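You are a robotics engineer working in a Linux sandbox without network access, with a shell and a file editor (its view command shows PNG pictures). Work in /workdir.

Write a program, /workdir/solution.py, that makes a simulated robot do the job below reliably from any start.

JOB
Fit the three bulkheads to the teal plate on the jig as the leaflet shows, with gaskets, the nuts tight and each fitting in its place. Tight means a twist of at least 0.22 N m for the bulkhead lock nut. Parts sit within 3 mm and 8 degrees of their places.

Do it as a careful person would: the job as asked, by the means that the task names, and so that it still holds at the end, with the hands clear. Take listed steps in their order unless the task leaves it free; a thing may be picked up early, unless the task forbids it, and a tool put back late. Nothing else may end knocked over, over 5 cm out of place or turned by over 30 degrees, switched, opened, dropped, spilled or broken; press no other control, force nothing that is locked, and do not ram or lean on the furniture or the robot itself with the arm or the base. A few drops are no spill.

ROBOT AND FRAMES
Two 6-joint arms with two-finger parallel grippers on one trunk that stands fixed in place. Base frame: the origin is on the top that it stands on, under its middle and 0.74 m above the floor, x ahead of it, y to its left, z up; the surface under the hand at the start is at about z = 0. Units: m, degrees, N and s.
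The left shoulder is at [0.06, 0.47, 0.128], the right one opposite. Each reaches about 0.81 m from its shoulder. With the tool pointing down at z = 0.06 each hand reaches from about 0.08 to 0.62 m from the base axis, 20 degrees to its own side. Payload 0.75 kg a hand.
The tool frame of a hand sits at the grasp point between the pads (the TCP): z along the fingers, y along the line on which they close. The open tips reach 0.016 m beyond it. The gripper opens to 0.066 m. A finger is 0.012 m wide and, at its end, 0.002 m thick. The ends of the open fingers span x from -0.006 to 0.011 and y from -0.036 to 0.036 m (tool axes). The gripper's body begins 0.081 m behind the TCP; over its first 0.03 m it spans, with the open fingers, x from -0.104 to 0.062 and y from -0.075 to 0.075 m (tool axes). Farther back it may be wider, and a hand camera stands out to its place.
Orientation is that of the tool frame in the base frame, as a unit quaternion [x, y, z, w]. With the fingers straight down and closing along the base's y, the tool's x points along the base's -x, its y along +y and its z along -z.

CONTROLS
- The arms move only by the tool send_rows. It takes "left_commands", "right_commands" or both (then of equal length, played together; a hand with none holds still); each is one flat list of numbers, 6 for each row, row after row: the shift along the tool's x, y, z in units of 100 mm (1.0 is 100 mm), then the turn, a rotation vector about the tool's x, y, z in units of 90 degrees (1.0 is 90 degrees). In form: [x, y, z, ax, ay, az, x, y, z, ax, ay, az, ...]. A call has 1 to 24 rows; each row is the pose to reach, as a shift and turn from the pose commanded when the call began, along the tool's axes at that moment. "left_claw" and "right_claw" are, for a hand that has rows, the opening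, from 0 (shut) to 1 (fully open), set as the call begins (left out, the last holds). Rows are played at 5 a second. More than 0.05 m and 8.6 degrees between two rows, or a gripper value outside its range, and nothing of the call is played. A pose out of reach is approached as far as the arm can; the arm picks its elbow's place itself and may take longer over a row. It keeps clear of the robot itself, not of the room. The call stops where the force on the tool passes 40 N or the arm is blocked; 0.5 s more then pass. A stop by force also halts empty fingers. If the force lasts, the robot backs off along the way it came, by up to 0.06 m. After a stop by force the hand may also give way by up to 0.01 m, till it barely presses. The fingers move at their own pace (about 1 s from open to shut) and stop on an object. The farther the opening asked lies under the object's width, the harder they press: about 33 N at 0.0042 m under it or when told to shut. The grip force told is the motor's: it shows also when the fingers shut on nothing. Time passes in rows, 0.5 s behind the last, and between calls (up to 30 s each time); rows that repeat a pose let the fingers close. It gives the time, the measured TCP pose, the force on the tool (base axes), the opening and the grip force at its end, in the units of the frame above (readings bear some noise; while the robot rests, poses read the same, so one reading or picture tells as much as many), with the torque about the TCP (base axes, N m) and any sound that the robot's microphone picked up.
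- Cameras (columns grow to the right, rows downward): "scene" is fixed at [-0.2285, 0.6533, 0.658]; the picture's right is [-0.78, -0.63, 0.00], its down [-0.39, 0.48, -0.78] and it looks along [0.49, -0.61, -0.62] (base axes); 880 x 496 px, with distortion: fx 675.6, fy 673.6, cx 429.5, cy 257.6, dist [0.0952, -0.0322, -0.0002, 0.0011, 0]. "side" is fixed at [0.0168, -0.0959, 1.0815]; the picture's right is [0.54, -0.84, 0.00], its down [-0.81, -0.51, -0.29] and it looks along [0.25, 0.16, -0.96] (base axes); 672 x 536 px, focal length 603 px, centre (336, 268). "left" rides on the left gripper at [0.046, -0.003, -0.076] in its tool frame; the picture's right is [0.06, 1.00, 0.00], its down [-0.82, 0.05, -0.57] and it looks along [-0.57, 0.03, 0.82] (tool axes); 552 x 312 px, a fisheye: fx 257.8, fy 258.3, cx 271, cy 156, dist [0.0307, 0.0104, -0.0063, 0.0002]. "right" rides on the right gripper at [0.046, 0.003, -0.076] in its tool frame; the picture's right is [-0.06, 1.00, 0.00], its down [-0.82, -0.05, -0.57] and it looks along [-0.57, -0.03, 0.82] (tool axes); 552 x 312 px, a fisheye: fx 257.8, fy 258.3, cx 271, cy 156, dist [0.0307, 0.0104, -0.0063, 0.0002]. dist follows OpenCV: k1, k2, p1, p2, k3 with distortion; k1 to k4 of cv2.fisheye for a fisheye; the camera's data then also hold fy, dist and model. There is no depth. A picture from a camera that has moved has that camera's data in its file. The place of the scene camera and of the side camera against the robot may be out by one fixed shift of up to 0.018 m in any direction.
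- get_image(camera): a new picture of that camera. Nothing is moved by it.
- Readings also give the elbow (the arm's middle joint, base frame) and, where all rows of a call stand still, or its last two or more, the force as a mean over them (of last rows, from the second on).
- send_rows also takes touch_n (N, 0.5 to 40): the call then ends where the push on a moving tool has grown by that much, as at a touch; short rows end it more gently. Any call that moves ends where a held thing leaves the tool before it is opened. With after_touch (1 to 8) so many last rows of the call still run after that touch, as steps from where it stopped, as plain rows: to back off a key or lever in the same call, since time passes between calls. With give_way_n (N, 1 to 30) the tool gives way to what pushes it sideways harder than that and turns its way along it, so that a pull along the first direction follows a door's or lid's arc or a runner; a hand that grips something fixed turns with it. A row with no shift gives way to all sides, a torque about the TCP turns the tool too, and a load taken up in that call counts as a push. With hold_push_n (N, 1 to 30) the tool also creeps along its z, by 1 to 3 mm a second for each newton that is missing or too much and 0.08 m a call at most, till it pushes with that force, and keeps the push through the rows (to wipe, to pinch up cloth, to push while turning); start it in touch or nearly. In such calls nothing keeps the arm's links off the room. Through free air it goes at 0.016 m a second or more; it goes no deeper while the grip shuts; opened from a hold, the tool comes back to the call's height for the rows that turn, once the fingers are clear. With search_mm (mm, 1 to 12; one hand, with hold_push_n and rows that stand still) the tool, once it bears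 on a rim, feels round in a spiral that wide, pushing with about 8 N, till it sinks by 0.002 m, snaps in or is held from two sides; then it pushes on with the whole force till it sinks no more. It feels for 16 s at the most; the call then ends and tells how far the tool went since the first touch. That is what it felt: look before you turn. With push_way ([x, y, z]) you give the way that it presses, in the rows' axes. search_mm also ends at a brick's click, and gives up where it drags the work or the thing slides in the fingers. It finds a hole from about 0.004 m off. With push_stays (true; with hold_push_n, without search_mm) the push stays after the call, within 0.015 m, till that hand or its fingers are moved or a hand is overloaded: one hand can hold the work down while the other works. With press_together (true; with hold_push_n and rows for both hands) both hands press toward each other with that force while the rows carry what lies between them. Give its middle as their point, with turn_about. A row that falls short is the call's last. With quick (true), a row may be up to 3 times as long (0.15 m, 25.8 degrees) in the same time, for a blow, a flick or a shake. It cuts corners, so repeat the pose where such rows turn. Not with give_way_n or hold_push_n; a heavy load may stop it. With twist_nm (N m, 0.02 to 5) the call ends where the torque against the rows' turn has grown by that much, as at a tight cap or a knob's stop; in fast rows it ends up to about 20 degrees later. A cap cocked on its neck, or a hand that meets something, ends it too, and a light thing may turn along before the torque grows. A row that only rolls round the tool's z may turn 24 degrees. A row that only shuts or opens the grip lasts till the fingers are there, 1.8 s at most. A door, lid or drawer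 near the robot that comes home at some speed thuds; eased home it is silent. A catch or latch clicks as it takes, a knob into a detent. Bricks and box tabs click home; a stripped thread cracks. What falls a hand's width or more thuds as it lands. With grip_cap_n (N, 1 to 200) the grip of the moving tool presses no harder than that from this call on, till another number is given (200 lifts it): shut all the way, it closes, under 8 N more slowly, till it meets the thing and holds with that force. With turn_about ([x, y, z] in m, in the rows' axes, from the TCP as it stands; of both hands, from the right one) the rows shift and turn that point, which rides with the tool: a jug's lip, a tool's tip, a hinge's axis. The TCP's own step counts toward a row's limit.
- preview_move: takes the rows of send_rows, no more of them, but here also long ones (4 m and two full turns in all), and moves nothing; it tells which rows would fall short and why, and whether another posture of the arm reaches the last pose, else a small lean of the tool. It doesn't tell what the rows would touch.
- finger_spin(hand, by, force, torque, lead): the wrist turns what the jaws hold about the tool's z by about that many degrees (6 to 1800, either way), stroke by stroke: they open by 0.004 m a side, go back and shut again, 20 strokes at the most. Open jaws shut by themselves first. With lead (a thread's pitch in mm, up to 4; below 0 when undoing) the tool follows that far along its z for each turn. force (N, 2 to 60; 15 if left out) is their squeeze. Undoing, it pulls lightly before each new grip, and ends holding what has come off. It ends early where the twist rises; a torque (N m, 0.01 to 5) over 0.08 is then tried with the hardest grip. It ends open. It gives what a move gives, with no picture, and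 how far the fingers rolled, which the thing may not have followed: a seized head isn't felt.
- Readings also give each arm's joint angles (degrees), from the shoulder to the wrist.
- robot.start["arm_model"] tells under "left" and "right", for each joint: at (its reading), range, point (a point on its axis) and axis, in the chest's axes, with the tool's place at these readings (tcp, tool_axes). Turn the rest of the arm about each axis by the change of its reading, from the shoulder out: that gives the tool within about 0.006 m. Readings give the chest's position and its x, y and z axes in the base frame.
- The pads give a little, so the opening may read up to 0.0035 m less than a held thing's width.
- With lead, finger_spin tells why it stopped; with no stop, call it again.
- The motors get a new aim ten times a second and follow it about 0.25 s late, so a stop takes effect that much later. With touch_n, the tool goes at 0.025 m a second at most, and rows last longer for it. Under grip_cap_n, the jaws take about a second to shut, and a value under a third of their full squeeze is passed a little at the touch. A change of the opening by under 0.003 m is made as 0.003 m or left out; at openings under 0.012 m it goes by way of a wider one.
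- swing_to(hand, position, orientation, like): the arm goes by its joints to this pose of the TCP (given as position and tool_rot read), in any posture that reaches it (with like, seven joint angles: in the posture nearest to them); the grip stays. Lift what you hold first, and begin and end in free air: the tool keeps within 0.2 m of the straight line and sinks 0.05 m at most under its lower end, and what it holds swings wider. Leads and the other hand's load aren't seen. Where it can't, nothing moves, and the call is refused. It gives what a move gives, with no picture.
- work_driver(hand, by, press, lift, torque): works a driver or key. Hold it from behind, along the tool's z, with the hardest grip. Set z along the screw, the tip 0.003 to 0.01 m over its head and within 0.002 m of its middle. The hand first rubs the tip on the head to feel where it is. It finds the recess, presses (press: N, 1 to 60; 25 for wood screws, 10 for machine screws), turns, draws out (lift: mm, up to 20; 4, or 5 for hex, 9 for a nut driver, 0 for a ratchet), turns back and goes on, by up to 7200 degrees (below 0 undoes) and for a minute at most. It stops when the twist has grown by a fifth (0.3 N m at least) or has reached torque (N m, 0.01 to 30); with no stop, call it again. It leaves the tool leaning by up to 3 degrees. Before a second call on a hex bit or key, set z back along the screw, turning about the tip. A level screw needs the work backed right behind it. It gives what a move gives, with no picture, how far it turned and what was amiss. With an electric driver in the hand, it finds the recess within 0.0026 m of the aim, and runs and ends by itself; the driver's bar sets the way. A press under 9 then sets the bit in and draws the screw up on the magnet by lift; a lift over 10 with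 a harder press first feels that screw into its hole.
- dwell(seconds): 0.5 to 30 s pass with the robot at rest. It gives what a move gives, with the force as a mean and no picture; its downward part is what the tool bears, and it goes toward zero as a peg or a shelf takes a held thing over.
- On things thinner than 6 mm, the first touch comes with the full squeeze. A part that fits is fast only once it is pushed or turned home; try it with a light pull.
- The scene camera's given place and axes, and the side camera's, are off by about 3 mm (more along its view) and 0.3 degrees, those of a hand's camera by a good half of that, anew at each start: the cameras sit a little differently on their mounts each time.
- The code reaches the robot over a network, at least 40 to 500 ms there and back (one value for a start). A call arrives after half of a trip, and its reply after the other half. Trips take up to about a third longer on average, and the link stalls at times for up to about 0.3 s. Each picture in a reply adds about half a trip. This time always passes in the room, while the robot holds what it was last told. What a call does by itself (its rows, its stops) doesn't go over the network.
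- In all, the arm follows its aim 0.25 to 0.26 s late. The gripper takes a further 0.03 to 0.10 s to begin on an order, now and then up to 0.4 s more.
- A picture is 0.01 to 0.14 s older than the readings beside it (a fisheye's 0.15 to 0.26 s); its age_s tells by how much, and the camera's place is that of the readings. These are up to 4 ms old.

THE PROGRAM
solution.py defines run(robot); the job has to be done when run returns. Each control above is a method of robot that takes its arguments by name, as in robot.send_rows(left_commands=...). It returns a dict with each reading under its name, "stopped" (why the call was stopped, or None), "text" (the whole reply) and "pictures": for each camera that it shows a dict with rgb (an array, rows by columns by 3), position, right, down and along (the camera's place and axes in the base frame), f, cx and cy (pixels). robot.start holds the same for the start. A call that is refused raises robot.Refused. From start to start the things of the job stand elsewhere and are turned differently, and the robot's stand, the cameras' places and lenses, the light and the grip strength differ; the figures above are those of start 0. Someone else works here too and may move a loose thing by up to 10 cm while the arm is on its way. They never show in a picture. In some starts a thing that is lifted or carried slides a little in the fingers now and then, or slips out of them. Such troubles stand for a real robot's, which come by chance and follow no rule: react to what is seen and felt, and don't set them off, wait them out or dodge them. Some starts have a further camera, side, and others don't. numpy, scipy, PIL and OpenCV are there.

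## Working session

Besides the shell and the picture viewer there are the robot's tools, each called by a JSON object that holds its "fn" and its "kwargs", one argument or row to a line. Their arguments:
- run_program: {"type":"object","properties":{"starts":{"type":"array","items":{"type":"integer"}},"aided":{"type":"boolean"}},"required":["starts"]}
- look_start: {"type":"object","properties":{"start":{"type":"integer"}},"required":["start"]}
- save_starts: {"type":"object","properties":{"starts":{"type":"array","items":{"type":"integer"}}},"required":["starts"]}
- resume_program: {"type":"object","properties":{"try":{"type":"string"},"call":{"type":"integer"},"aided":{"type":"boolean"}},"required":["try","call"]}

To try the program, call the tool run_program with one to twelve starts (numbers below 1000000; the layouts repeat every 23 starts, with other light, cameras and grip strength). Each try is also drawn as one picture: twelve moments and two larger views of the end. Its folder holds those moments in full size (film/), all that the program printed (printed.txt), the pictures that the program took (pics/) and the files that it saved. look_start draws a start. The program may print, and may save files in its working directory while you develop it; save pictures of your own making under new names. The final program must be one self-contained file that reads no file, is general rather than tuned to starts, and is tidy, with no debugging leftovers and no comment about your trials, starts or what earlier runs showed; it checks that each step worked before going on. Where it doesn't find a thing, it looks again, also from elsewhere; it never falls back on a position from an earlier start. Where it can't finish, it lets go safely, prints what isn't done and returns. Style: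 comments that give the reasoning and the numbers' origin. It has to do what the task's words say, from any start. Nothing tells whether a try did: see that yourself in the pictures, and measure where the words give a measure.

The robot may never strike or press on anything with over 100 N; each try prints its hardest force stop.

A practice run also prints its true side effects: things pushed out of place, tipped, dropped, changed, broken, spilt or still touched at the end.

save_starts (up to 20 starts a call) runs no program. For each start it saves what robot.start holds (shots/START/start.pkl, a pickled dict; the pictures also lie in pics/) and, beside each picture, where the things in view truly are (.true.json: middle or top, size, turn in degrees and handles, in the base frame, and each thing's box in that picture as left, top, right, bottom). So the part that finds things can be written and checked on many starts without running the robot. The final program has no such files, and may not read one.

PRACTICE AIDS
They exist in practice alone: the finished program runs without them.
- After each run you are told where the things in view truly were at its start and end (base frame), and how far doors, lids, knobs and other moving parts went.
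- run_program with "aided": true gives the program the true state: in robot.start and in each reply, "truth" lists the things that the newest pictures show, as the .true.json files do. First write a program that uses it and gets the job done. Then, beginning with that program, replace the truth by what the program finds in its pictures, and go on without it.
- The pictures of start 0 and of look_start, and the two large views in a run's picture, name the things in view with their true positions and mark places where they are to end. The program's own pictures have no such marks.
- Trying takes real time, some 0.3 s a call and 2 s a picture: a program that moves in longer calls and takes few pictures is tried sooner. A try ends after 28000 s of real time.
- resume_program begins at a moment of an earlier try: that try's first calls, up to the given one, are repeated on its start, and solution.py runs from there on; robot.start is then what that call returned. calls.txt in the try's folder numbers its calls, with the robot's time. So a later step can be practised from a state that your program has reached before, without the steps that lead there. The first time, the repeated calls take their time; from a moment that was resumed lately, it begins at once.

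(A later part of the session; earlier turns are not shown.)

```bash
cd /workdir && cat src/b_shapes.py src/c_view.py
```

```text
# ---------------------------------------------------------------- shapes (sizes given in mm)

# Typical colours, for a table of (185, 183, 175). "shade" is the inside of the valve or of a nut.
PALETTE = dict(table=(185, 183, 175), wood=(175, 140, 100), orange=(190, 95, 35), red=(175, 60, 40),
               teal=(55, 140, 132), black=(42, 42, 44), grey=(80, 82, 88), blue=(35, 65, 135),
               white=(215, 213, 208), shade=(110, 108, 104))
COLOUR = {name: number for number, name in enumerate(PALETTE)}
LOG_COLOUR = np.log(np.array(list(PALETTE.values())) + 8.0)
MURKY = np.isin(list(PALETTE), ("black", "grey", "shade"))  # gloss and shadow make these alike
FAR = 9.0  # the depth of a ray that hits nothing


class Circle:
    def __init__(self, diameter, x=0):
        self.radius, self.centre = diameter / 2 * MM, np.array([x * MM, 0])

    def span(self, eye, rays):
        """The depths at which rays enter and leave the outline, seen along z."""
        off = eye[:2] - self.centre
        a, b = np.maximum((rays[:, :2] ** 2).sum(1), 1e-12), rays[:, :2] @ off
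        root = b * b - a * (off @ off - self.radius ** 2)
        half = np.sqrt(np.maximum(root, 0))
        return np.where(root > 0, (-b - half) / a, FAR), np.where(root > 0, (half - b) / a, -FAR)

    def rim(self, spacing):
        """Points on the outline and its directions there."""
        turns = np.linspace(0, 2 * np.pi, max(16, int(2 * np.pi * self.radius / spacing)), endpoint=False)
        out = np.c_[np.cos(turns), np.sin(turns)]
        return self.centre + self.radius * out, out[:, ::-1] * [-1, 1]

    def uprights(self, eye):
        """Where the upright edges of the silhouette stand."""
        off = eye[:2] - self.centre
        if norm(off) < 1.2 * self.radius:
            return np.zeros((0, 2))
        turns = np.arctan2(off[1], off[0]) + np.array([1, -1]) * np.arccos(self.radius / norm(off))
        return self.centre + self.radius * np.c_[np.cos(turns), np.sin(turns)]


class Polygon:
    """Convex and anticlockwise; the methods are those of Circle."""

    def __init__(self, corners):
        self.corners = np.array(corners) * MM
        self.sides = np.roll(self.corners, -1, 0) - self.corners
        self.normals = unit(self.sides[:, ::-1] * [1, -1])

    def span(self, eye, rays):
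        slope = rays[:, :2] @ self.normals.T + 1e-12
        depth = (self.normals * (self.corners - eye[:2])).sum(1) / slope
        return np.where(slope < 0, depth, -FAR).max(1), np.where(slope > 0, depth, FAR).min(1)

    def rim(self, spacing):
        points = [np.linspace(corner, corner + side, int(norm(side) / spacing) + 3)[1:-1]
                  for corner, side in zip(self.corners, self.sides)]
        return np.vstack(points), np.repeat(unit(self.sides), [len(p) for p in points], 0)

    def uprights(self, eye):
        return self.corners


def hexagon(flats, x=0):
    turns = (np.arange(6) + 0.5) * 60 * DEG
    return Polygon(np.c_[np.cos(turns), np.sin(turns)] * flats / np.sqrt(3) + [x, 0])


def box(length, width, x=0):
    return Polygon(np.array([[1, -1], [1, 1], [-1, 1], [-1, -1]]) * [length / 2, width / 2] + [x, 0])


class Solid:
    """An outline drawn up from z0 to z1, less its holes."""

    def __init__(self, colour, z0, z1, outer, *holes):
        # The inner walls of the valve and of the jig's pockets lie in deep shade.
        self.colour, self.inner = COLOUR[colour], COLOUR[dict(white="shade", orange="black").get(colour, colour)]
        self.z0, self.z1, self.outer, self.holes = z0 * MM, z1 * MM, outer, holes
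        spacing = (6 if len(outer.rim(3 * MM)[0]) > 100 else 3) * MM
        rims = [outer.rim(spacing)] + [hole.rim(3 * MM) for hole in holes]
        flat, ways = (np.vstack(column) for column in zip(*rims))
        self.points = np.vstack([np.insert(flat, 2, z, 1) for z in (self.z0, self.z1)])
        self.ways = np.tile(np.insert(ways, 2, 0, 1), (2, 1))

    def hit(self, eye, rays):
        """Depth and colour of what each ray meets first."""
        # Seen from nearly above, the side of a black flange mirrors the ground and only its top shows.
        mirrors = self.colour == COLOUR["black"] and self.z0 == 0 and norm(eye[:2]) < 0.5 * eye[2]
        ends = (np.array([[self.z1 - 0.01 * MM if mirrors else self.z0], [self.z1]]) - eye[2]) / (rays[:, 2] + 1e-12)
        near, far = self.outer.span(eye, rays)
        near, far = np.maximum(near, ends.min(0)), np.minimum(far, ends.max(0))
        colour = np.full(len(rays), self.colour)
        for hole in self.holes:
            enter, leave = hole.span(eye, rays)
            inside = (enter <= near) & (near < leave)
            near[inside], colour[inside] = leave[inside], self.inner
        return np.where((0 < near) & (near < far), near, FAR), colour

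    def edges(self, eye):
        """Points that may lie on an edge as seen from the eye, and the edge's direction."""
        feet = self.outer.uprights(eye)
        heights = np.arange(self.z0 + 1.5 * MM, self.z1 - 1 * MM, 3 * MM)
        points = np.c_[np.repeat(feet, len(heights), 0), np.tile(heights, len(feet))]
        return np.vstack([self.points, points]), np.vstack([self.ways, np.tile(Z, (len(points), 1))])


def turned_part(colour, stages, *holes):
    """Round stages, each a diameter and the height where it ends."""
    floors = [0] + [top for _, top in stages]
    return [Solid(colour, floor, top, Circle(diameter), *holes) for floor, (diameter, top) in zip(floors, stages)]


# Measured from close pictures. Each origin is in the middle of the underside; the long things
# lie along x, and the valve's handle is at +x. Deep bores are left out: they are as dark as their rims.
PITCH = 85
STATIONS = (-PITCH, 0, PITCH)
SHAPES = dict(
    jig=[Solid("wood", 0, 18, box(280, 88.7))]
    + [Solid("orange", 18, 24, hexagon(54, x), hexagon(46, x)) for x in STATIONS],
    bulkhead=[Solid("black", 0, 8, hexagon(44)), Solid("black", 8, 32, Circle(27.7))],
    gasket=turned_part("red", [(44, 4)], Circle(30)),
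    plate=[Solid("teal", 0, 8, box(250, 58), *[Circle(31, x) for x in STATIONS])],
    nut=turned_part("black", [(46, 4), (40, 15)]) + [Solid("shade", 15, 15.1, Circle(30.5))],
    barb=turned_part("grey", [(20, 29), (30, 42), (17.7, 73)]),
    pipe=turned_part("blue", [(20, 72), (28.5, 95)]),
    valve=turned_part("white", [(20, 26), (28.5, 38), (36, 65)])
    + [Solid("shade", 65, 66, Circle(20.5)), Solid("white", 65, 88, Circle(29), Circle(20.5)),
       Solid("white", 47, 57, box(9, 10, 21.5)), Solid("red", 30, 74, box(8, 10, 30))])


class Part:
    def __init__(self, kind, T, perched=False):
        self.kind, self.T, self.solids = kind, T, SHAPES[kind]
        self.perched = perched  # it lies on something whose height and slope are not known
        self.cloud = np.vstack([solid.points for solid in self.solids])
        self.middle = (self.cloud.min(0) + self.cloud.max(0)) / 2
        self.radius = norm(self.cloud - self.middle).max() + 2 * MM
        self.height = self.cloud[:, 2].max()
        # The share of its outline that a picture bore out, and what is fair: white hardly shows on the table.
        self.score, self.fair, self.distance = 0.0, 0.45 if kind == "valve" else 0.6, FAR

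    def seen_in(self, view):
        self.distance = norm(self.centre() - view.eye)
        return self

    def worth(self):
        """A near picture tells more than a far one."""
        return self.score - self.fair - self.distance

    def centre(self):
        return apply(self.T, self.middle)

    def points(self):
        return apply(self.T, self.cloud)


def cast(parts, eye, rays):
    """Depth, colour and index of the part that each ray meets first."""
    depth, colour, who = np.full(len(rays), FAR), np.zeros(len(rays), int), np.full(len(rays), -1)
    for index, part in enumerate(parts):
        off = part.centre() - eye
        near = np.nonzero(off @ off - (rays @ off) ** 2 < part.radius ** 2)[0]
        own_eye, own_rays = apply(inverse(part.T), eye), rays[near] @ part.T[:3, :3]
        for solid in part.solids if len(near) else []:
            its_depth, its_colour = solid.hit(own_eye, own_rays)
            nearer = its_depth < depth[near]
            hits = near[nearer]
            depth[hits], colour[hits], who[hits] = its_depth[nearer], its_colour[nearer], index
    return depth, colour, who


# ---------------------------------------------------------------- pictures

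# The silhouette of one finger, from its back over the tip to its far edge (tool frame, y from
# the pad), and further points that take in the knuckle. Triangulated from the hand cameras.
FINGER = np.array([[21.5, 24, -43], [9.15, 0.3, 16.45], [-0.45, -0.4, 14.7], [-22.9, 5.5, -50.7]]) * MM
KNUCKLE = np.array([[-20, 6, -66], [10, 90, -72], [33, 90, -49], [32, 20, -48], [22.5, 20, -34]]) * MM
TIPS = np.array([3, 0, 15.5]) * MM  # the middle between the fingertips
EDGE = np.dtype([("own", float, 3), ("pixel", float, 2), ("normal", float, 2), ("inside", int), ("outside", int)])


def camera_pose(picture):
    turn = Rotation.from_matrix(np.c_[picture["right"], picture["down"], picture["along"]])
    return pose(picture["position"], turn.as_rotvec())


def sample(image, pixels, how=cv2.INTER_LINEAR):
    pixels = pixels.astype(np.float32)
    return cv2.remap(image, pixels[..., 0], pixels[..., 1], how, borderMode=cv2.BORDER_REPLICATE)


def step_weights(edges):
    """Weights on the log colours that make the expected step across each edge count 1.

    Where the hue changes, brightness counts little: shadows change that as well. Dark things are
    the exception, since their sides mirror the hue of what is round them."""
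    step = LOG_COLOUR[edges["outside"]] - LOG_COLOUR[edges["inside"]]
    grey = step.mean(1, keepdims=True)
    weights = step - grey * np.where((norm(step - grey) > 0.3) & (edges["inside"] != COLOUR["black"]), 0.9, 0)[:, None]
    return weights / (weights * step).sum(1, keepdims=True)


def agreement(misfit, edges):
    """The share of an outline that is borne out; a misfit of 0.8 pixels counts half."""
    return (0.5 ** ((misfit / 0.8) ** 2)).sum() / max(len(edges), 15)


def faint(edges):
    """White on the table: by the light it is the brighter or the darker of the two."""
    return (edges["inside"] == COLOUR["white"]) & (edges["outside"] == COLOUR["table"])


class View:
    """A picture of a hand's fisheye camera. T is the camera's pose, q the arm's reading."""

    def __init__(self, picture, arm, q, mount):
        self.arm, self.q, self.gap, self.T, self.colours = arm, q, arm.gap, mount, None
        self.focal = np.array([picture["f"], picture["fy"]])
        self.middle, self.bend = np.array([picture["cx"], picture["cy"]]), picture["dist"]
        # Blur mixes light, not pixel values, so edges lie true only in linear light.
        self.light = cv2.GaussianBlur((picture["rgb"].astype(np.float32) / 255) ** 2.2, (0, 0), 0.6)
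        self.logs = np.log(255 * self.light ** (1 / 2.2) + 8)
        rows, columns = np.indices(self.light.shape[:2])
        free = (np.hypot(columns - self.middle[0], rows - self.middle[1]) < 1.09 * self.focal[0]).astype(np.uint8)
        for corners in self.fingers(np.vstack([FINGER[1:], KNUCKLE])):
            border = np.linspace(corners, np.roll(corners, -1, 0), 8, axis=1).reshape(-1, 3)
            cv2.fillPoly(free, [self.project(border).round().astype(np.int32)], 0)
        self.free = cv2.erode(free, np.ones((7, 7), np.uint8), borderValue=0) > 0

    def fingers(self, points):
        return [(points + self.gap / 2 * Y) * [1, side, 1] for side in (1, -1)]

    @property
    def eye(self):
        return self.T[:3, 3]

    def stretch(self, angle):
        return 1 + np.polyval([*self.bend[::-1], 0], angle * angle)

    def project(self, points):
        seen = (np.asarray(points) - self.eye) @ self.T[:3, :3]
        angle = np.minimum(np.arctan2(norm(seen[..., :2]), seen[..., 2]), 1.5)
        return unit(seen[..., :2]) * (angle * self.stretch(angle))[..., None] * self.focal + self.middle

    def rays(self, pixels):
        off = (np.atleast_2d(pixels) - self.middle) / self.focal
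        angle = norm(off)
        for _ in range(5):
            angle = norm(off) / self.stretch(angle)
        return np.c_[unit(off) * np.sin(angle)[:, None], np.cos(angle)] @ self.T[:3, :3].T

    def at_height(self, pixels, z):
        rays = self.rays(pixels)
        return self.eye + rays * ((z - self.eye[2]) / np.minimum(rays[:, 2:], -1e-3))

    def pixels(self, part, length):
        """How long a length looks at the part, within what is worth searching."""
        return np.clip(length * self.focal[0] / norm(part.centre() - self.eye), 5, 24)

    def shows(self, pixels):
        column, row = np.clip(np.round(pixels), 0, np.array(self.free.shape[::-1]) - 1).astype(int).T
        return self.free[row, column]

    def outline(self, part, others=()):
        """The part's visible edges between two colours; the normals point off the part."""
        own_eye = apply(inverse(part.T), self.eye)
        own, ways = (np.vstack(column) for column in zip(*[solid.edges(own_eye) for solid in part.solids]))
        points = apply(part.T, own)
        keep = self.shows(self.project(points))
        own, points, ways = own[keep], points[keep], ways[keep] @ part.T[:3, :3].T
        rays = unit(points - self.eye)
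        across = unit(np.cross(rays, ways))
        # Two rays graze the edge, and two more make sure that no other edge is within 1.6 pixels.
        fan = rays + np.array([-1.6, -0.05, 0.05, 1.6])[:, None, None] / self.focal[0] * across
        parts = [part] + [other for other in others if other is not part]
        depth, colour, who = (a.reshape(4, -1) for a in cast(parts, self.eye, unit(fan.reshape(-1, 3))))
        first = depth[1] < depth[2]
        keep = ((colour[0] == colour[1]) & (colour[1] != colour[2]) & (colour[2] == colour[3]) & ~MURKY[colour[1:3]].all(0)
                & (abs(depth[1:3].min(0) - norm(points - self.eye)) < 3 * MM) & (np.where(first, who[1], who[2]) == 0))
        edges = np.zeros(len(own), EDGE)
        edges["own"], edges["pixel"] = own, self.project(points)
        edges["normal"] = self.normals(points, ways, across * np.where(first, 1, -1)[:, None])
        edges["inside"], edges["outside"] = np.where(first, colour[1:3], colour[2:0:-1])
        return edges[keep]

    def normals(self, points, ways, outward):
        pixels = self.project(points)
        normals = unit(self.project(points + 1e-4 * ways) - pixels)[:, ::-1] * [1, -1]
        return normals * np.sign(((self.project(points + 1e-4 * outward) - pixels) * normals).sum(1))[:, None]

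    def best_shift(self, edges, reach):
        """The shift in the picture that lays the edges best on colour steps, and how well (0 to 1)."""
        edges = edges[::len(edges) // 120 + 1]
        steps = np.arange(-reach, reach + 1, 1.5)
        shifts = np.stack(np.meshgrid(steps, steps), -1).reshape(-1, 2)
        out, inn = (sample(self.logs, (edges["pixel"] + side * edges["normal"])[:, None] + shifts) for side in (1.7, -1.7))
        strength = ((out - inn) * step_weights(edges)[:, None]).sum(2)
        strength[faint(edges)] = abs(strength[faint(edges)])
        scores = np.clip(strength / 0.6, -0.3, 1).mean(0)
        return shifts[scores.argmax()], scores.max()

    def match(self, edges, reach):
        """Moves each edge along its normal to the nearest step of its kind; drops those with none."""
        if not len(edges):
            return edges
        offsets = np.arange(-reach - 2, reach + 2.01, 0.5)
        line = edges["pixel"][:, None] + edges["normal"][:, None] * offsets[:, None]
        light, logs = sample(self.light, line, cv2.INTER_CUBIC), sample(self.logs, line)
        strength = ((logs[:, 8:] - logs[:, :-8]) * step_weights(edges)[:, None]).sum(2)
        strength[faint(edges)] = abs(strength[faint(edges)])
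        offsets, each = offsets[4:-4], np.arange(len(edges))
        best = np.argmax(np.minimum(strength, 1) * (1 - 0.4 * (offsets / reach) ** 2) + 0.05 * strength, 1)
        # Near that step the edge is where the light changes fastest, to a part of a pixel.
        level = (light * unit(light[each, best + 8] - light[each, best])[:, None]).sum(2)
        slope = level[:, 6:-2] - level[:, 2:-6]
        peak = np.argmax(np.where(abs(np.arange(len(offsets)) - best[:, None]) <= 3, slope, -9), 1).clip(1, len(offsets) - 2)
        before, top, after = (slope[each, peak + k] for k in (-1, 0, 1))
        offset = offsets[peak] + 0.25 * (before - after) / np.minimum(before - 2 * top + after, -1e-6)
        found = edges.copy()
        found["pixel"] += found["normal"] * offset[:, None]
        return found[(strength[each, best] > 0.2) & (top >= np.maximum(before, after))]

    def misfit(self, points, found):
        """Pixels from the found edges to their points, and how that changes as a point shifts."""
        def along_normal(moved):
            return ((self.project(moved) - found["pixel"]) * found["normal"]).sum(-1)

        misfit = along_normal(points)
        return misfit, ((along_normal(points + 1e-5 * np.eye(3)[:, None]) - misfit) / 1e-5).T

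    def rate(self, part, others):
        edges = self.outline(part, others)
        found = self.match(edges, 2)
        return agreement(self.misfit(apply(part.T, found["own"]), found)[0], edges)

    def finger_edges(self):
        """The outline of the open fingers; T has to be the camera's pose in the tool frame."""
        pieces = []
        for side, corners in zip((1, -1), self.fingers(FINGER)):
            for a, b, span in zip(corners, corners[1:], ((0.3, 0.95, 14), (0.3, 0.7, 3), (0.06, 0.6, 14))):
                edges = np.zeros(span[2], EDGE)
                edges["own"] = a + np.linspace(*span)[:, None] * (b - a)
                edges["pixel"], edges["inside"] = self.project(edges["own"]), COLOUR["black"]
                way = unit(self.project(edges["own"] + 1e-4 * (b - a)) - edges["pixel"])
                edges["normal"] = way[:, ::-1] * [-side, side]
                pieces.append(edges)
        return np.concatenate(pieces)


def fit(view, parts, others, doubt, reaches, shifts=None):
    """Lays the parts' outlines on the picture's edges by robust least squares.

    The unknowns are a twist of the camera, a twist of each part, and by how many pixels each
    outline looks too wide. doubt is the covariance of the twists. The parts and the view are
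    moved; the twists are returned with their new covariance. Each part's score becomes the
    share of its outline that is borne out."""
    camera, starts, count = view.T, [part.T for part in parts], len(doubt)
    prior = block_diag(np.linalg.inv(doubt), np.eye(len(parts)) / 0.2 ** 2)
    unknown = np.zeros(len(prior))
    for reach in reaches:
        outlines = [view.outline(part, others) for part in parts]
        for edges, shift in zip(outlines, shifts or []):
            edges["pixel"] += shift
        matches = [view.match(edges, reach) for edges in outlines]
        for round_ in range(3):
            normal, gradient = prior.copy(), prior @ unknown
            for k, (part, found) in enumerate(zip(parts, matches)):
                points = apply(part.T, found["own"])
                misfit, slope = view.misfit(points, found)
                misfit += unknown[count + k]
                J = np.zeros((len(found), len(unknown)))
                J[:, :6] = -np.c_[slope, np.cross(points - view.eye, slope)]
                J[:, 6 * k + 6:6 * k + 12] = np.c_[slope, np.cross(points - part.T[:3, 3], slope)]
                J[:, count + k] = 1
                # Neighbouring points err alike, so an outline counts as 60 points of half a pixel at most.
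                weight = min(1, 60 / max(len(found), 1)) / 0.5 ** 2 / np.where(faint(found), 4, 1)
                if round_ or not shifts:
                    weight = weight / (1 + (3 * misfit / reach) ** 2)
                normal += J.T @ (J * weight[:, None])
                gradient += J.T @ (weight * misfit)
                part.score = agreement(misfit, outlines[k])
            unknown -= np.linalg.solve(normal, gradient)
            view.T = nudge(camera, unknown[:6])
            for k, part in enumerate(parts):
                part.T = nudge(starts[k], unknown[6 * k + 6:6 * k + 12])
        shifts = None
    return unknown[:count], np.linalg.inv(normal)[:count, :count]
```

```bash
cd /workdir && cat src/d_scene.py
```

```text
# ---------------------------------------------------------------- what lies where

COUNT = dict(bulkhead=3, gasket=3, plate=1, nut=3, barb=1, pipe=1, valve=1)
FITTINGS = ("valve", "pipe", "barb")  # from left to right, as the leaflet shows them from above
WARM, DARK = ("red", "orange"), ("black", "grey")
# Blobs of these colours hint at these kinds, if their area (square mm) is plausible.
HINTS = {("teal",): dict(plate=(5000, 22000)), ("blue",): dict(pipe=(250, 4000)),
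         WARM: dict(gasket=(300, 1600), valve=(25, 900)), ("white",): dict(valve=(150, 4000)),
         DARK: dict(bulkhead=(700, 5000), nut=(400, 5000), barb=(200, 5000))}
# What a colour may pass for in gloss or shadow.
ALIKE = dict(black=DARK + ("shade",), grey=DARK + ("shade",), blue=DARK + ("blue",), red=WARM, teal=("teal",),
             white=("white", "table", "shade"), shade=DARK + ("white", "table", "shade"))
# Heights (mm) of what a thing may lie on: its rest or board, or the table.
LEVELS = dict(gasket=(17, 0), plate=(20, 0))
# Headings to try for a standing part; round ones need one.
HEADINGS = dict(bulkhead=(0, 20, 40), plate=range(0, 180, 6), valve=range(0, 360, 30))
# Other ways to rest, as the axis' angle from upright and a spin about the axis. They follow from
# the shapes: two rims touch the table, or the valve's body and an edge of its handle, or its handle alone.
TOPPLED = dict(pipe=((86.6, 0),), barb=((90, 0), (80, 0), (101, 0)), valve=((90, 67), (90, -67), (90, 0)),
               bulkhead=((108, 0), (180, 0), (180, 30)), nut=((105, 0), (180, 0)))
# The leaflet's ink, by which its stand is found. It is 0.42 m wide, 0.265 m high and leans back by 0.16 m.
INK = np.array([[" .:#".index(mark) for mark in row] for row in (
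    " :....:........:::...       ",
    " .     :.   :::   .:.:    . ",
    "       .    :::   ....   .. ",
    "                            ",
    " ####:: ..: .  : .   .###:. ",
    "     .  .::::..::#:: .::##: ",
    "                            ",
    "      ..     .       ...... ",
    " .   .#:.                   ",
    "               . .          ",
    "  :  .  ..: . .###:: ###### ",
    " :##:#. ::#.:  .::##.:::::: ",
    "          ..:               ",
    "                            ")], np.float32)
PLAY = np.array([0.4 * MM, 0.4 * MM, 0.3 * MM, 0.3 * DEG, 0.3 * DEG, 1.5 * DEG])  # of a part in its seat, one sigma
TOP = np.mgrid[-0.12:0.62:0.006, -0.75:0.75:0.006, 0:1].reshape(3, -1).T  # a grid over the table


def upright(part):
    return part.T[2, 2] > np.cos(25 * DEG)


def looseness(part):
    """How far (one sigma) a part that lies about may be from where it is thought to be."""
    if abs(part.T[2, 2]) < 0.9:
        return np.array([20 * MM, 20 * MM, (5 if part.perched else 2) * MM, 4 * DEG, 4 * DEG, 20 * DEG])
    height = 5 if part.perched or part.kind in FITTINGS else 0.2  # fittings may stand on an 8 mm board
    tilt = 4 if part.perched else 0.2
    return np.array([20 * MM, 20 * MM, height * MM, tilt * DEG, tilt * DEG, (20 if part.kind in HEADINGS else 0.01) * DEG])


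def in_reach_zone(points):
    """The top in front of the robot, without the arms' and the trunk's feet."""
    x, y = points[..., 0], abs(points[..., 1])
    return (-0.12 < x) & (x < 0.62) & (y < 0.75) & (np.hypot(x - 0.06, y - 0.47) > 0.1) & (np.hypot(x, y) > 0.06)


def colours_of(view, names):
    """The pixels whose nearest colour of the palette is one of these, with the table as white."""
    if view.colours is None:
        rows, columns = np.indices(view.free.shape)[:, ::4, ::4].reshape(2, -1)
        on_top = in_reach_zone(view.at_height(np.c_[columns, rows], 0)) & view.free[rows, columns]
        logs = view.logs[rows, columns][on_top if on_top.sum() > 50 else view.free[rows, columns]]
        table = np.median(logs[logs[:, 2] >= np.percentile(logs[:, 2], 60)], 0)
        off = (view.logs - table + LOG_COLOUR[0]).astype(np.float32)[:, :, None] - LOG_COLOUR.astype(np.float32)
        view.colours = np.where(view.free, ((off ** 2).sum(3) - 2.5 * off.mean(3) ** 2).argmin(2), -1)
    return np.isin(view.colours, [COLOUR[name] for name in names]).astype(np.uint8)


def filled(view, part, others):
    """The share of the part's face that is in sight and has about its colour."""
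    left, top, width, height = cv2.boundingRect(hull(view, part.points()))
    step = int(np.sqrt(width * height) / 30) + 1
    pixels = np.mgrid[left:left + width:step, top:top + height:step].reshape(2, -1).T
    pixels = pixels[view.shows(pixels)]
    rays = view.rays(pixels)
    depth, colour, who = cast([part], view.eye, rays)
    clear, good = depth < cast(others, view.eye, rays)[0] + 5 * MM, np.zeros(len(pixels), bool)
    for name, alike in ALIKE.items():
        good |= (colour == COLOUR[name]) & (colours_of(view, alike)[pixels[:, 1], pixels[:, 0]] > 0)
    return (good & clear).sum() / max((who == 0).sum(), 1)


def hull(view, points):
    return cv2.convexHull(view.project(points).round().astype(np.int32))


def find_leaflet(views):
    """Points all over the leaflet's face: slides its ink along each plane that it may stand in."""
    up, across = np.meshgrid(np.linspace(0.965, 0.035, len(INK)), np.arange(0.55, -0.55, -0.015), indexing="ij")
    strip, inks, best = np.stack([0.16 * up, across, 0.265 * up], -1), [], (0, np.zeros((0, 3)))
    for view in views:
        thin = cv2.morphologyEx(view.logs.mean(2), cv2.MORPH_BLACKHAT, np.ones((21, 21), np.uint8))
        inks.append(cv2.GaussianBlur(np.minimum(thin, 0.7) * view.free, (0, 0), 3).astype(np.float32))
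    for x in np.arange(0.3, 0.62, 0.01):
        for heading in np.arange(-24, 25, 3) * DEG:
            points = apply(pose(x * X, heading * Z), strip)
            seen = sum(sample(ink, view.project(points)) for view, ink in zip(views, inks))
            scores = cv2.matchTemplate(seen, INK, cv2.TM_CCOEFF_NORMED)[0]
            if scores.max() > best[0]:
                best = scores.max(), points[:, scores.argmax():scores.argmax() + INK.shape[1]].reshape(-1, 3)
    return best


class Scene:
    """Finds and follows the parts, and calibrates the arms on them as a Kalman filter would."""

    def __init__(self, robot, arms):
        self.robot, self.arms = robot, arms
        self.jig, self.loose, self.built, self.leaflet = None, [], [], np.zeros((0, 3))
        self.votes = np.zeros((3, len(TOP)))  # how often each spot was seen, as wood, and as bare table
        # The filter's state: the errors of both arms, then the pose of the jig.
        self.doubt = np.diag(np.r_[ARM_DOUBT, ARM_DOUBT, 0.05, 0.05, 1e-5, 1e-5, 1e-5, 0.2] ** 2)
        for arm in arms:
            picture = robot.start["pictures"][arm.name]
            arm.given_mount = arm.mount = inverse(arm.chain(arm.q)[0]) @ camera_pose(picture)
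            arm.sight = View(picture, arm, arm.q, arm.mount)  # for working out what a pose would show
            self.find_mount(arm.sight)

    def everything(self):
        return ([self.jig] if self.jig else []) + self.built + self.loose + [arm.held for arm in self.arms if arm.held]

    @staticmethod
    def find_mount(view):
        """The camera sits up to some millimetres off its given place; the open fingers tell by how much."""
        arm, shift = view.arm, np.zeros(3)
        if arm.mount is not arm.given_mount or view.gap < OPEN - 1 * MM:
            return
        for reach in (9, 6, 4, 2):
            edges = view.finger_edges()
            found = view.match(edges, reach)
            for _ in range(3):
                misfit, slope = view.misfit(found["own"], found)
                weighted = slope.T / (1 + (3 * misfit / reach) ** 2)
                shift += np.linalg.solve(weighted @ slope + np.eye(3) / 0.005 ** 2, weighted @ misfit)
                view.T = pose(shift) @ arm.given_mount
        if (abs(misfit) < 0.8).sum() > 0.7 * len(edges):
            arm.mount = view.T

    def photo(self, arm):
        picture = self.robot.get_image(camera=arm.name)["pictures"][arm.name]
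        view = View(picture, arm, arm.unchain(camera_pose(picture) @ inverse(arm.given_mount)), arm.mount)
        self.find_mount(view)
        self.place(view)
        return view

    def block(self, arm):
        return np.arange(len(ARM_DOUBT)) + self.arms.index(arm) * len(ARM_DOUBT)

    def place(self, view):
        """Gives the view its pose, and forgets the part of the arm's error that was another posture's."""
        arm, rest = view.arm, self.block(view.arm)[POSTURE_REST]
        arm.errors[POSTURE_REST] = self.doubt[rest] = self.doubt[:, rest] = 0
        self.doubt[rest, rest] = ARM_DOUBT[POSTURE_REST] ** 2
        view.T = arm.tool(view.q) @ arm.mount
        if arm.held:
            arm.held.T = arm.tool(view.q) @ arm.hold

    def influence(self, view):
        """How the twists of the camera and of the jig depend on the filter's state."""
        G, to_camera = np.zeros((12, len(self.doubt))), lever(view.T[:3, :3] @ -inverse(view.arm.mount)[:3, 3])
        G[:6, self.block(view.arm)], G[6:, -6:] = to_camera @ view.arm.sensitivity(view.q), np.eye(6)
        return G

    def keep(self, G, before, twists, after):
        """Hands what a fit found out about the camera and the jig on to the filter's state."""
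        gain = self.doubt @ G.T @ np.linalg.inv(before)
        self.doubt -= gain @ (before - after) @ gain.T
        self.doubt = (self.doubt + self.doubt.T) / 2
        for arm in self.arms:
            arm.errors += gain[self.block(arm)] @ twists

    def calibrate(self, view):
        """Learns from the jig and from what is built on it, if the view shows enough. Tells whether it did."""
        parts, camera, G = [self.jig] + self.built, view.T, self.influence(view)
        for part in self.built:
            part.T = self.jig.T @ part.seat
        before, poses = G @ self.doubt @ G.T, [part.T for part in parts]
        outlines = [view.outline(part, self.everything()) for part in parts]
        counts = [len(edges) for edges in outlines]
        view.score = 0
        if sum(counts) < 60:
            return False
        # The built parts go with the jig, but for their play.
        tied = block_diag(np.eye(6), np.vstack([lever((part.T - self.jig.T)[:3, 3]) for part in parts]))
        doubt = tied @ before @ tied.T + np.diag(np.r_[np.zeros(12), np.tile(PLAY, len(self.built))] ** 2)
        spread = np.sqrt(np.trace(before[3:6, 3:6]) + np.trace(before[6:9, 6:9]) / norm(self.jig.centre() - view.eye) ** 2)
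        shift, _ = view.best_shift(np.concatenate(outlines), np.clip(3 * spread * view.focal[0], 4, 30))
        twists, after = fit(view, parts, self.everything(), doubt, (6, 4, 2, 2), [shift] * len(parts))
        view.score = np.average([part.score for part in parts], weights=counts)
        if view.score < 0.4:
            view.T = camera
            for part, T in zip(parts, poses):
                part.T = T
            return False
        self.keep(G, before, twists[:12], after[:12, :12])
        return True

    def in_hand(self, view, fresh=False):
        """Measures how the held part sits in the fingers. Later views only count if it has clearly slid."""
        arm, part, others = view.arm, view.arm.held, self.everything()
        tool = view.T @ inverse(arm.mount)
        part.T, part.score, axes = tool @ arm.hold, 0.0, block_diag(tool[:3, :3], tool[:3, :3])
        as_was, edges = view.rate(part, others), view.outline(part, others)
        # The pads set it sideways; it may slide between them and swivel about the fingertips.
        sigmas = np.array([0.8 * MM, 0.4 * MM, 0.8 * MM, 0.5 * DEG, 1 * DEG, 2 * DEG]) * (1 if fresh else [4, 1, 4, 1, 4, 2])
        if part.kind not in HEADINGS:
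            sigmas[5] = 0.01 * DEG
        slack = lever((part.T - tool @ pose(TIPS))[:3, 3]) @ axes * sigmas
        if len(edges) >= 12:
            doubt = block_diag(1e-12 * np.eye(6), slack @ slack.T)
            fit(view, [part], others, doubt, (5, 3, 2), [view.best_shift(edges, 6 if fresh else 15)[0]])
        if part.score > max(0.6 * part.fair, as_was + (0 if fresh else 0.25)):
            note("hold", as_was, part.score, twist_between(arm.hold, inverse(tool) @ part.T) / np.repeat([MM, DEG], 3))
            arm.hold = inverse(tool) @ part.T
        else:
            part.T, part.score = tool @ arm.hold, as_was
        return part.score

    def learn(self, view, parts):
        """Fits the camera and the given loose parts together and keeps what that tells."""
        G = self.influence(view)[:6]
        before = G @ self.doubt @ G.T
        doubt = block_diag(before, *[np.diag(looseness(part) ** 2) for part in parts])
        twists, after = fit(view, parts, self.everything(), doubt, (3, 2))
        self.keep(G, before, twists[:6], after[:6, :6])

    def trial(self, view, part, reach, doubt=None):
        """Moves one part to where the picture shows it, if that is within so many pixels, and scores it."""
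        G, camera, others = self.influence(view)[:6], view.T, self.everything()
        edges, part.score = view.outline(part, others), 0.0
        if len(edges) >= 12:
            doubt = block_diag(G @ self.doubt @ G.T, np.diag((looseness(part) if doubt is None else doubt) ** 2))
            fit(view, [part], others, doubt, (5, 3, 2), [view.best_shift(edges, reach)[0]])
        view.T = camera
        return part.score

    def blobs(self, view, colours):
        """Middle (pixels) and area (square mm) of the patches of these colours that nothing known explains."""
        mask, numbers = colours_of(view, colours), [COLOUR[name] for name in colours]
        for part in self.everything():
            if any(solid.colour in numbers for solid in part.solids):
                cv2.fillConvexPoly(mask, hull(view, part.points()), 0)
                cv2.polylines(mask, [hull(view, part.points())], True, 0, 5)
        _, _, stats, middles = cv2.connectedComponentsWithStats(mask)
        for pixels, middle in zip(stats[1:, cv2.CC_STAT_AREA], middles[1:]):
            spot = view.at_height(middle, 0.015)[0]
            distance = norm(spot - view.eye)
            printed = len(self.leaflet) and cv2.pointPolygonTest(hull(view, self.leaflet), tuple(middle), False) > 0
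            if pixels >= 10 and in_reach_zone(spot) and distance < 0.55 and not printed:
                yield middle, pixels * (distance / view.focal[0] / MM) ** 2

    def guesses(self, view, kind, colours, middle, fallen):
        """The part in each of its resting poses, with its coloured piece at the blob's middle.

        A fallen one may have toppled, and may have landed on the work or on a board."""
        rests, levels = [pose(turn=heading * DEG * Z) for heading in HEADINGS.get(kind, (0,))], LEVELS.get(kind, (0,))
        if fallen:
            rests += [pose(turn=heading * DEG * Z) @ pose(turn=tilt * DEG * Y) @ pose(turn=spin * DEG * Z)
                      for tilt, spin in TOPPLED.get(kind, ()) for heading in range(0, 360 if tilt < 180 else 1, 20)]
            spot = view.at_height(middle, 0.03)[0]
            if (abs(apply(inverse(self.jig.T), spot))[:2] < [0.16, 0.065]).all():
                levels += (19, 28, 38, 50)
            elif norm((self.boards() - spot)[:, :2]).min(initial=FAR) < 25 * MM:
                levels += (8, 16)
        coloured = np.vstack([solid.points for solid in SHAPES[kind] if solid.colour in [COLOUR[name] for name in colours]])
        for rest in rests:
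            for level in levels:
                part = Part(kind, rest, level not in LEVELS.get(kind, (0,)))
                part.T = raised(rest, level * MM - part.points()[:, 2].min())
                anchor = apply(part.T, (coloured.min(0) + coloured.max(0)) / 2)
                part.T = pose(view.at_height(middle, anchor[2])[0] - anchor) @ part.T
                yield part

    def best_of(self, view, guesses, share=0.8):
        """The guess that fits the picture best, of those with such a share of them in sight."""
        ranked = []
        for part in guesses:
            if view.shows(view.project(part.points())).mean() > share:
                edges = view.outline(part)
                if len(edges) >= 20:
                    ranked.append((view.best_shift(edges, view.pixels(part, 12 * MM))[1], part))
        ranked = [part for rating, part in sorted(ranked, key=lambda entry: -entry[0]) if rating > 0.3]
        best = [part for kind in SHAPES for part in [part for part in ranked if part.kind == kind][:2]]
        return max(best, key=lambda part: self.trial(view, part, view.pixels(part, 12 * MM)), default=None)

    def find_jig(self, view):
        """Any ring of the pockets' size may be any of the three; the jig lies about across the robot."""
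        rings = [view.at_height(middle, 24 * MM)[0] * [1, 1, 0] for middle, area in self.blobs(view, WARM) if 150 < area < 2000]
        jig = self.best_of(view, (Part("jig", pose(ring, heading * DEG * Z) @ pose(x * MM * X))
                                  for ring in rings for x in STATIONS for heading in range(-114, -65, 6)), 0.7)
        self.jig = jig if jig and jig.score > 0.6 else None

    def in_sight(self, view, part):
        return (norm(part.centre() - view.eye) < 0.5 and view.shows(view.project(part.points())).mean() > 0.8
                and len(view.outline(part, self.everything())) > 0.8 * len(view.outline(part)))

    def missing(self):
        kinds = [part.kind for part in self.everything()]
        return [kind for kind, count in COUNT.items() if kinds.count(kind) < count]

    def notice(self, views):
        """Takes in what pictures show of the loose parts: standing ones first, fallen ones if any are missing."""
        self.confirm(views)
        for fallen in (False, True):
            sought = self.missing() if fallen else COUNT
            for view in views:
                self.place(view)
                for colours, kinds in HINTS.items():
                    for middle, area in list(self.blobs(view, colours)):
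                        fitting = [kind for kind, (least, most) in kinds.items() if kind in sought and least < area < most]
                        part = self.best_of(view, (guess for kind in fitting for guess in self.guesses(view, kind, colours, middle, fallen)))
                        if part and part.score > part.fair and filled(view, part, self.everything()) > 0.65:
                            self.add(part.seen_in(view))
            self.confirm(views)

    def recognise(self, view, part):
        """A list of the part as this view shows it, or an empty one. From afar nut and bulkhead look alike."""
        guesses = [Part(part.kind, part.T, part.perched)]
        if part.kind in ("nut", "bulkhead") and upright(part):
            guesses += [Part(kind, part.T @ pose(turn=heading * DEG * Z), part.perched)
                        for kind, heading in (("nut", 0), ("bulkhead", 20), ("bulkhead", 40))]
        again = self.best_of(view, guesses, 0.5)
        return [again.seen_in(view)] if again and again.score > 0.6 * again.fair and filled(view, again, []) > 0.5 else []

    def confirm(self, views):
        """Keeps each loose part that most of the views with it in sight bear out, as the best of them shows it."""
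        for part in list(self.loose):
            found, expected = [], []
            for view in views:
                self.place(view)
                if self.in_sight(view, part):
                    expected.append(view)
            self.loose.remove(part)
            for view in expected:
                self.place(view)
                found += self.recognise(view, part)
            if 2 * len(found) > len(expected) or not expected:
                self.add(max(found or [part], key=Part.worth))

    def add(self, part):
        """Of two parts on one spot only the better seen one is real."""
        rivals = [other for other in self.loose if norm((other.centre() - part.centre())[:2]) < 35 * MM]
        if all(other.worth() < part.worth() for other in rivals):
            self.loose = [other for other in self.loose if other not in rivals] + [part]

    def at_seat(self, view, kind, seat):
        """The part as the view shows it, in its seat or hung up at some height over it."""
        tries = [Part(kind, raised(self.jig.T @ seat, lift * MM), True) for lift in (0, 6, 12, 18, 24)]
        for k, part in enumerate(tries):
            self.trial(view, part, 9 if k else 4, np.array([MM, MM, 2 * MM, DEG, DEG, 2 * DEG]) * ([2, 2, 1.5, 4, 4, 2] if k else 1))
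            part.score *= filled(view, part, self.everything()) > 0.6
        note("at seat", np.array([part.score for part in tries] + [0.0]) * 10)
        # The tries that are hung up have more freedom to fit, so they have to be clearly better.
        return max(tries, key=lambda part: part.score + 0.2 * (part is tries[0])).seen_in(view)

    def boards(self):
        """Points on the wooden boards, which are taken to be as high as their pegs."""
        seen, wood, _ = self.votes
        spots = TOP[(wood > 0.5 * seen) & (seen > 0)]
        return spots[(abs(apply(inverse(self.jig.T), spots)[:, :2]) > [0.15, 0.055]).any(1)] + 28 * MM * Z

    def vote(self, view):
        pixels = view.project(TOP + 8 * MM * Z)
        seen = np.nonzero(view.shows(pixels) & (norm(TOP - view.eye) < 0.5))[0]
        column, row = pixels[seen].round().astype(int).T
        self.votes[:, seen] += [np.ones(len(seen)), colours_of(view, ["wood"])[row, column],
                                colours_of(view, ["table", "white", "shade"])[row, column]]
```

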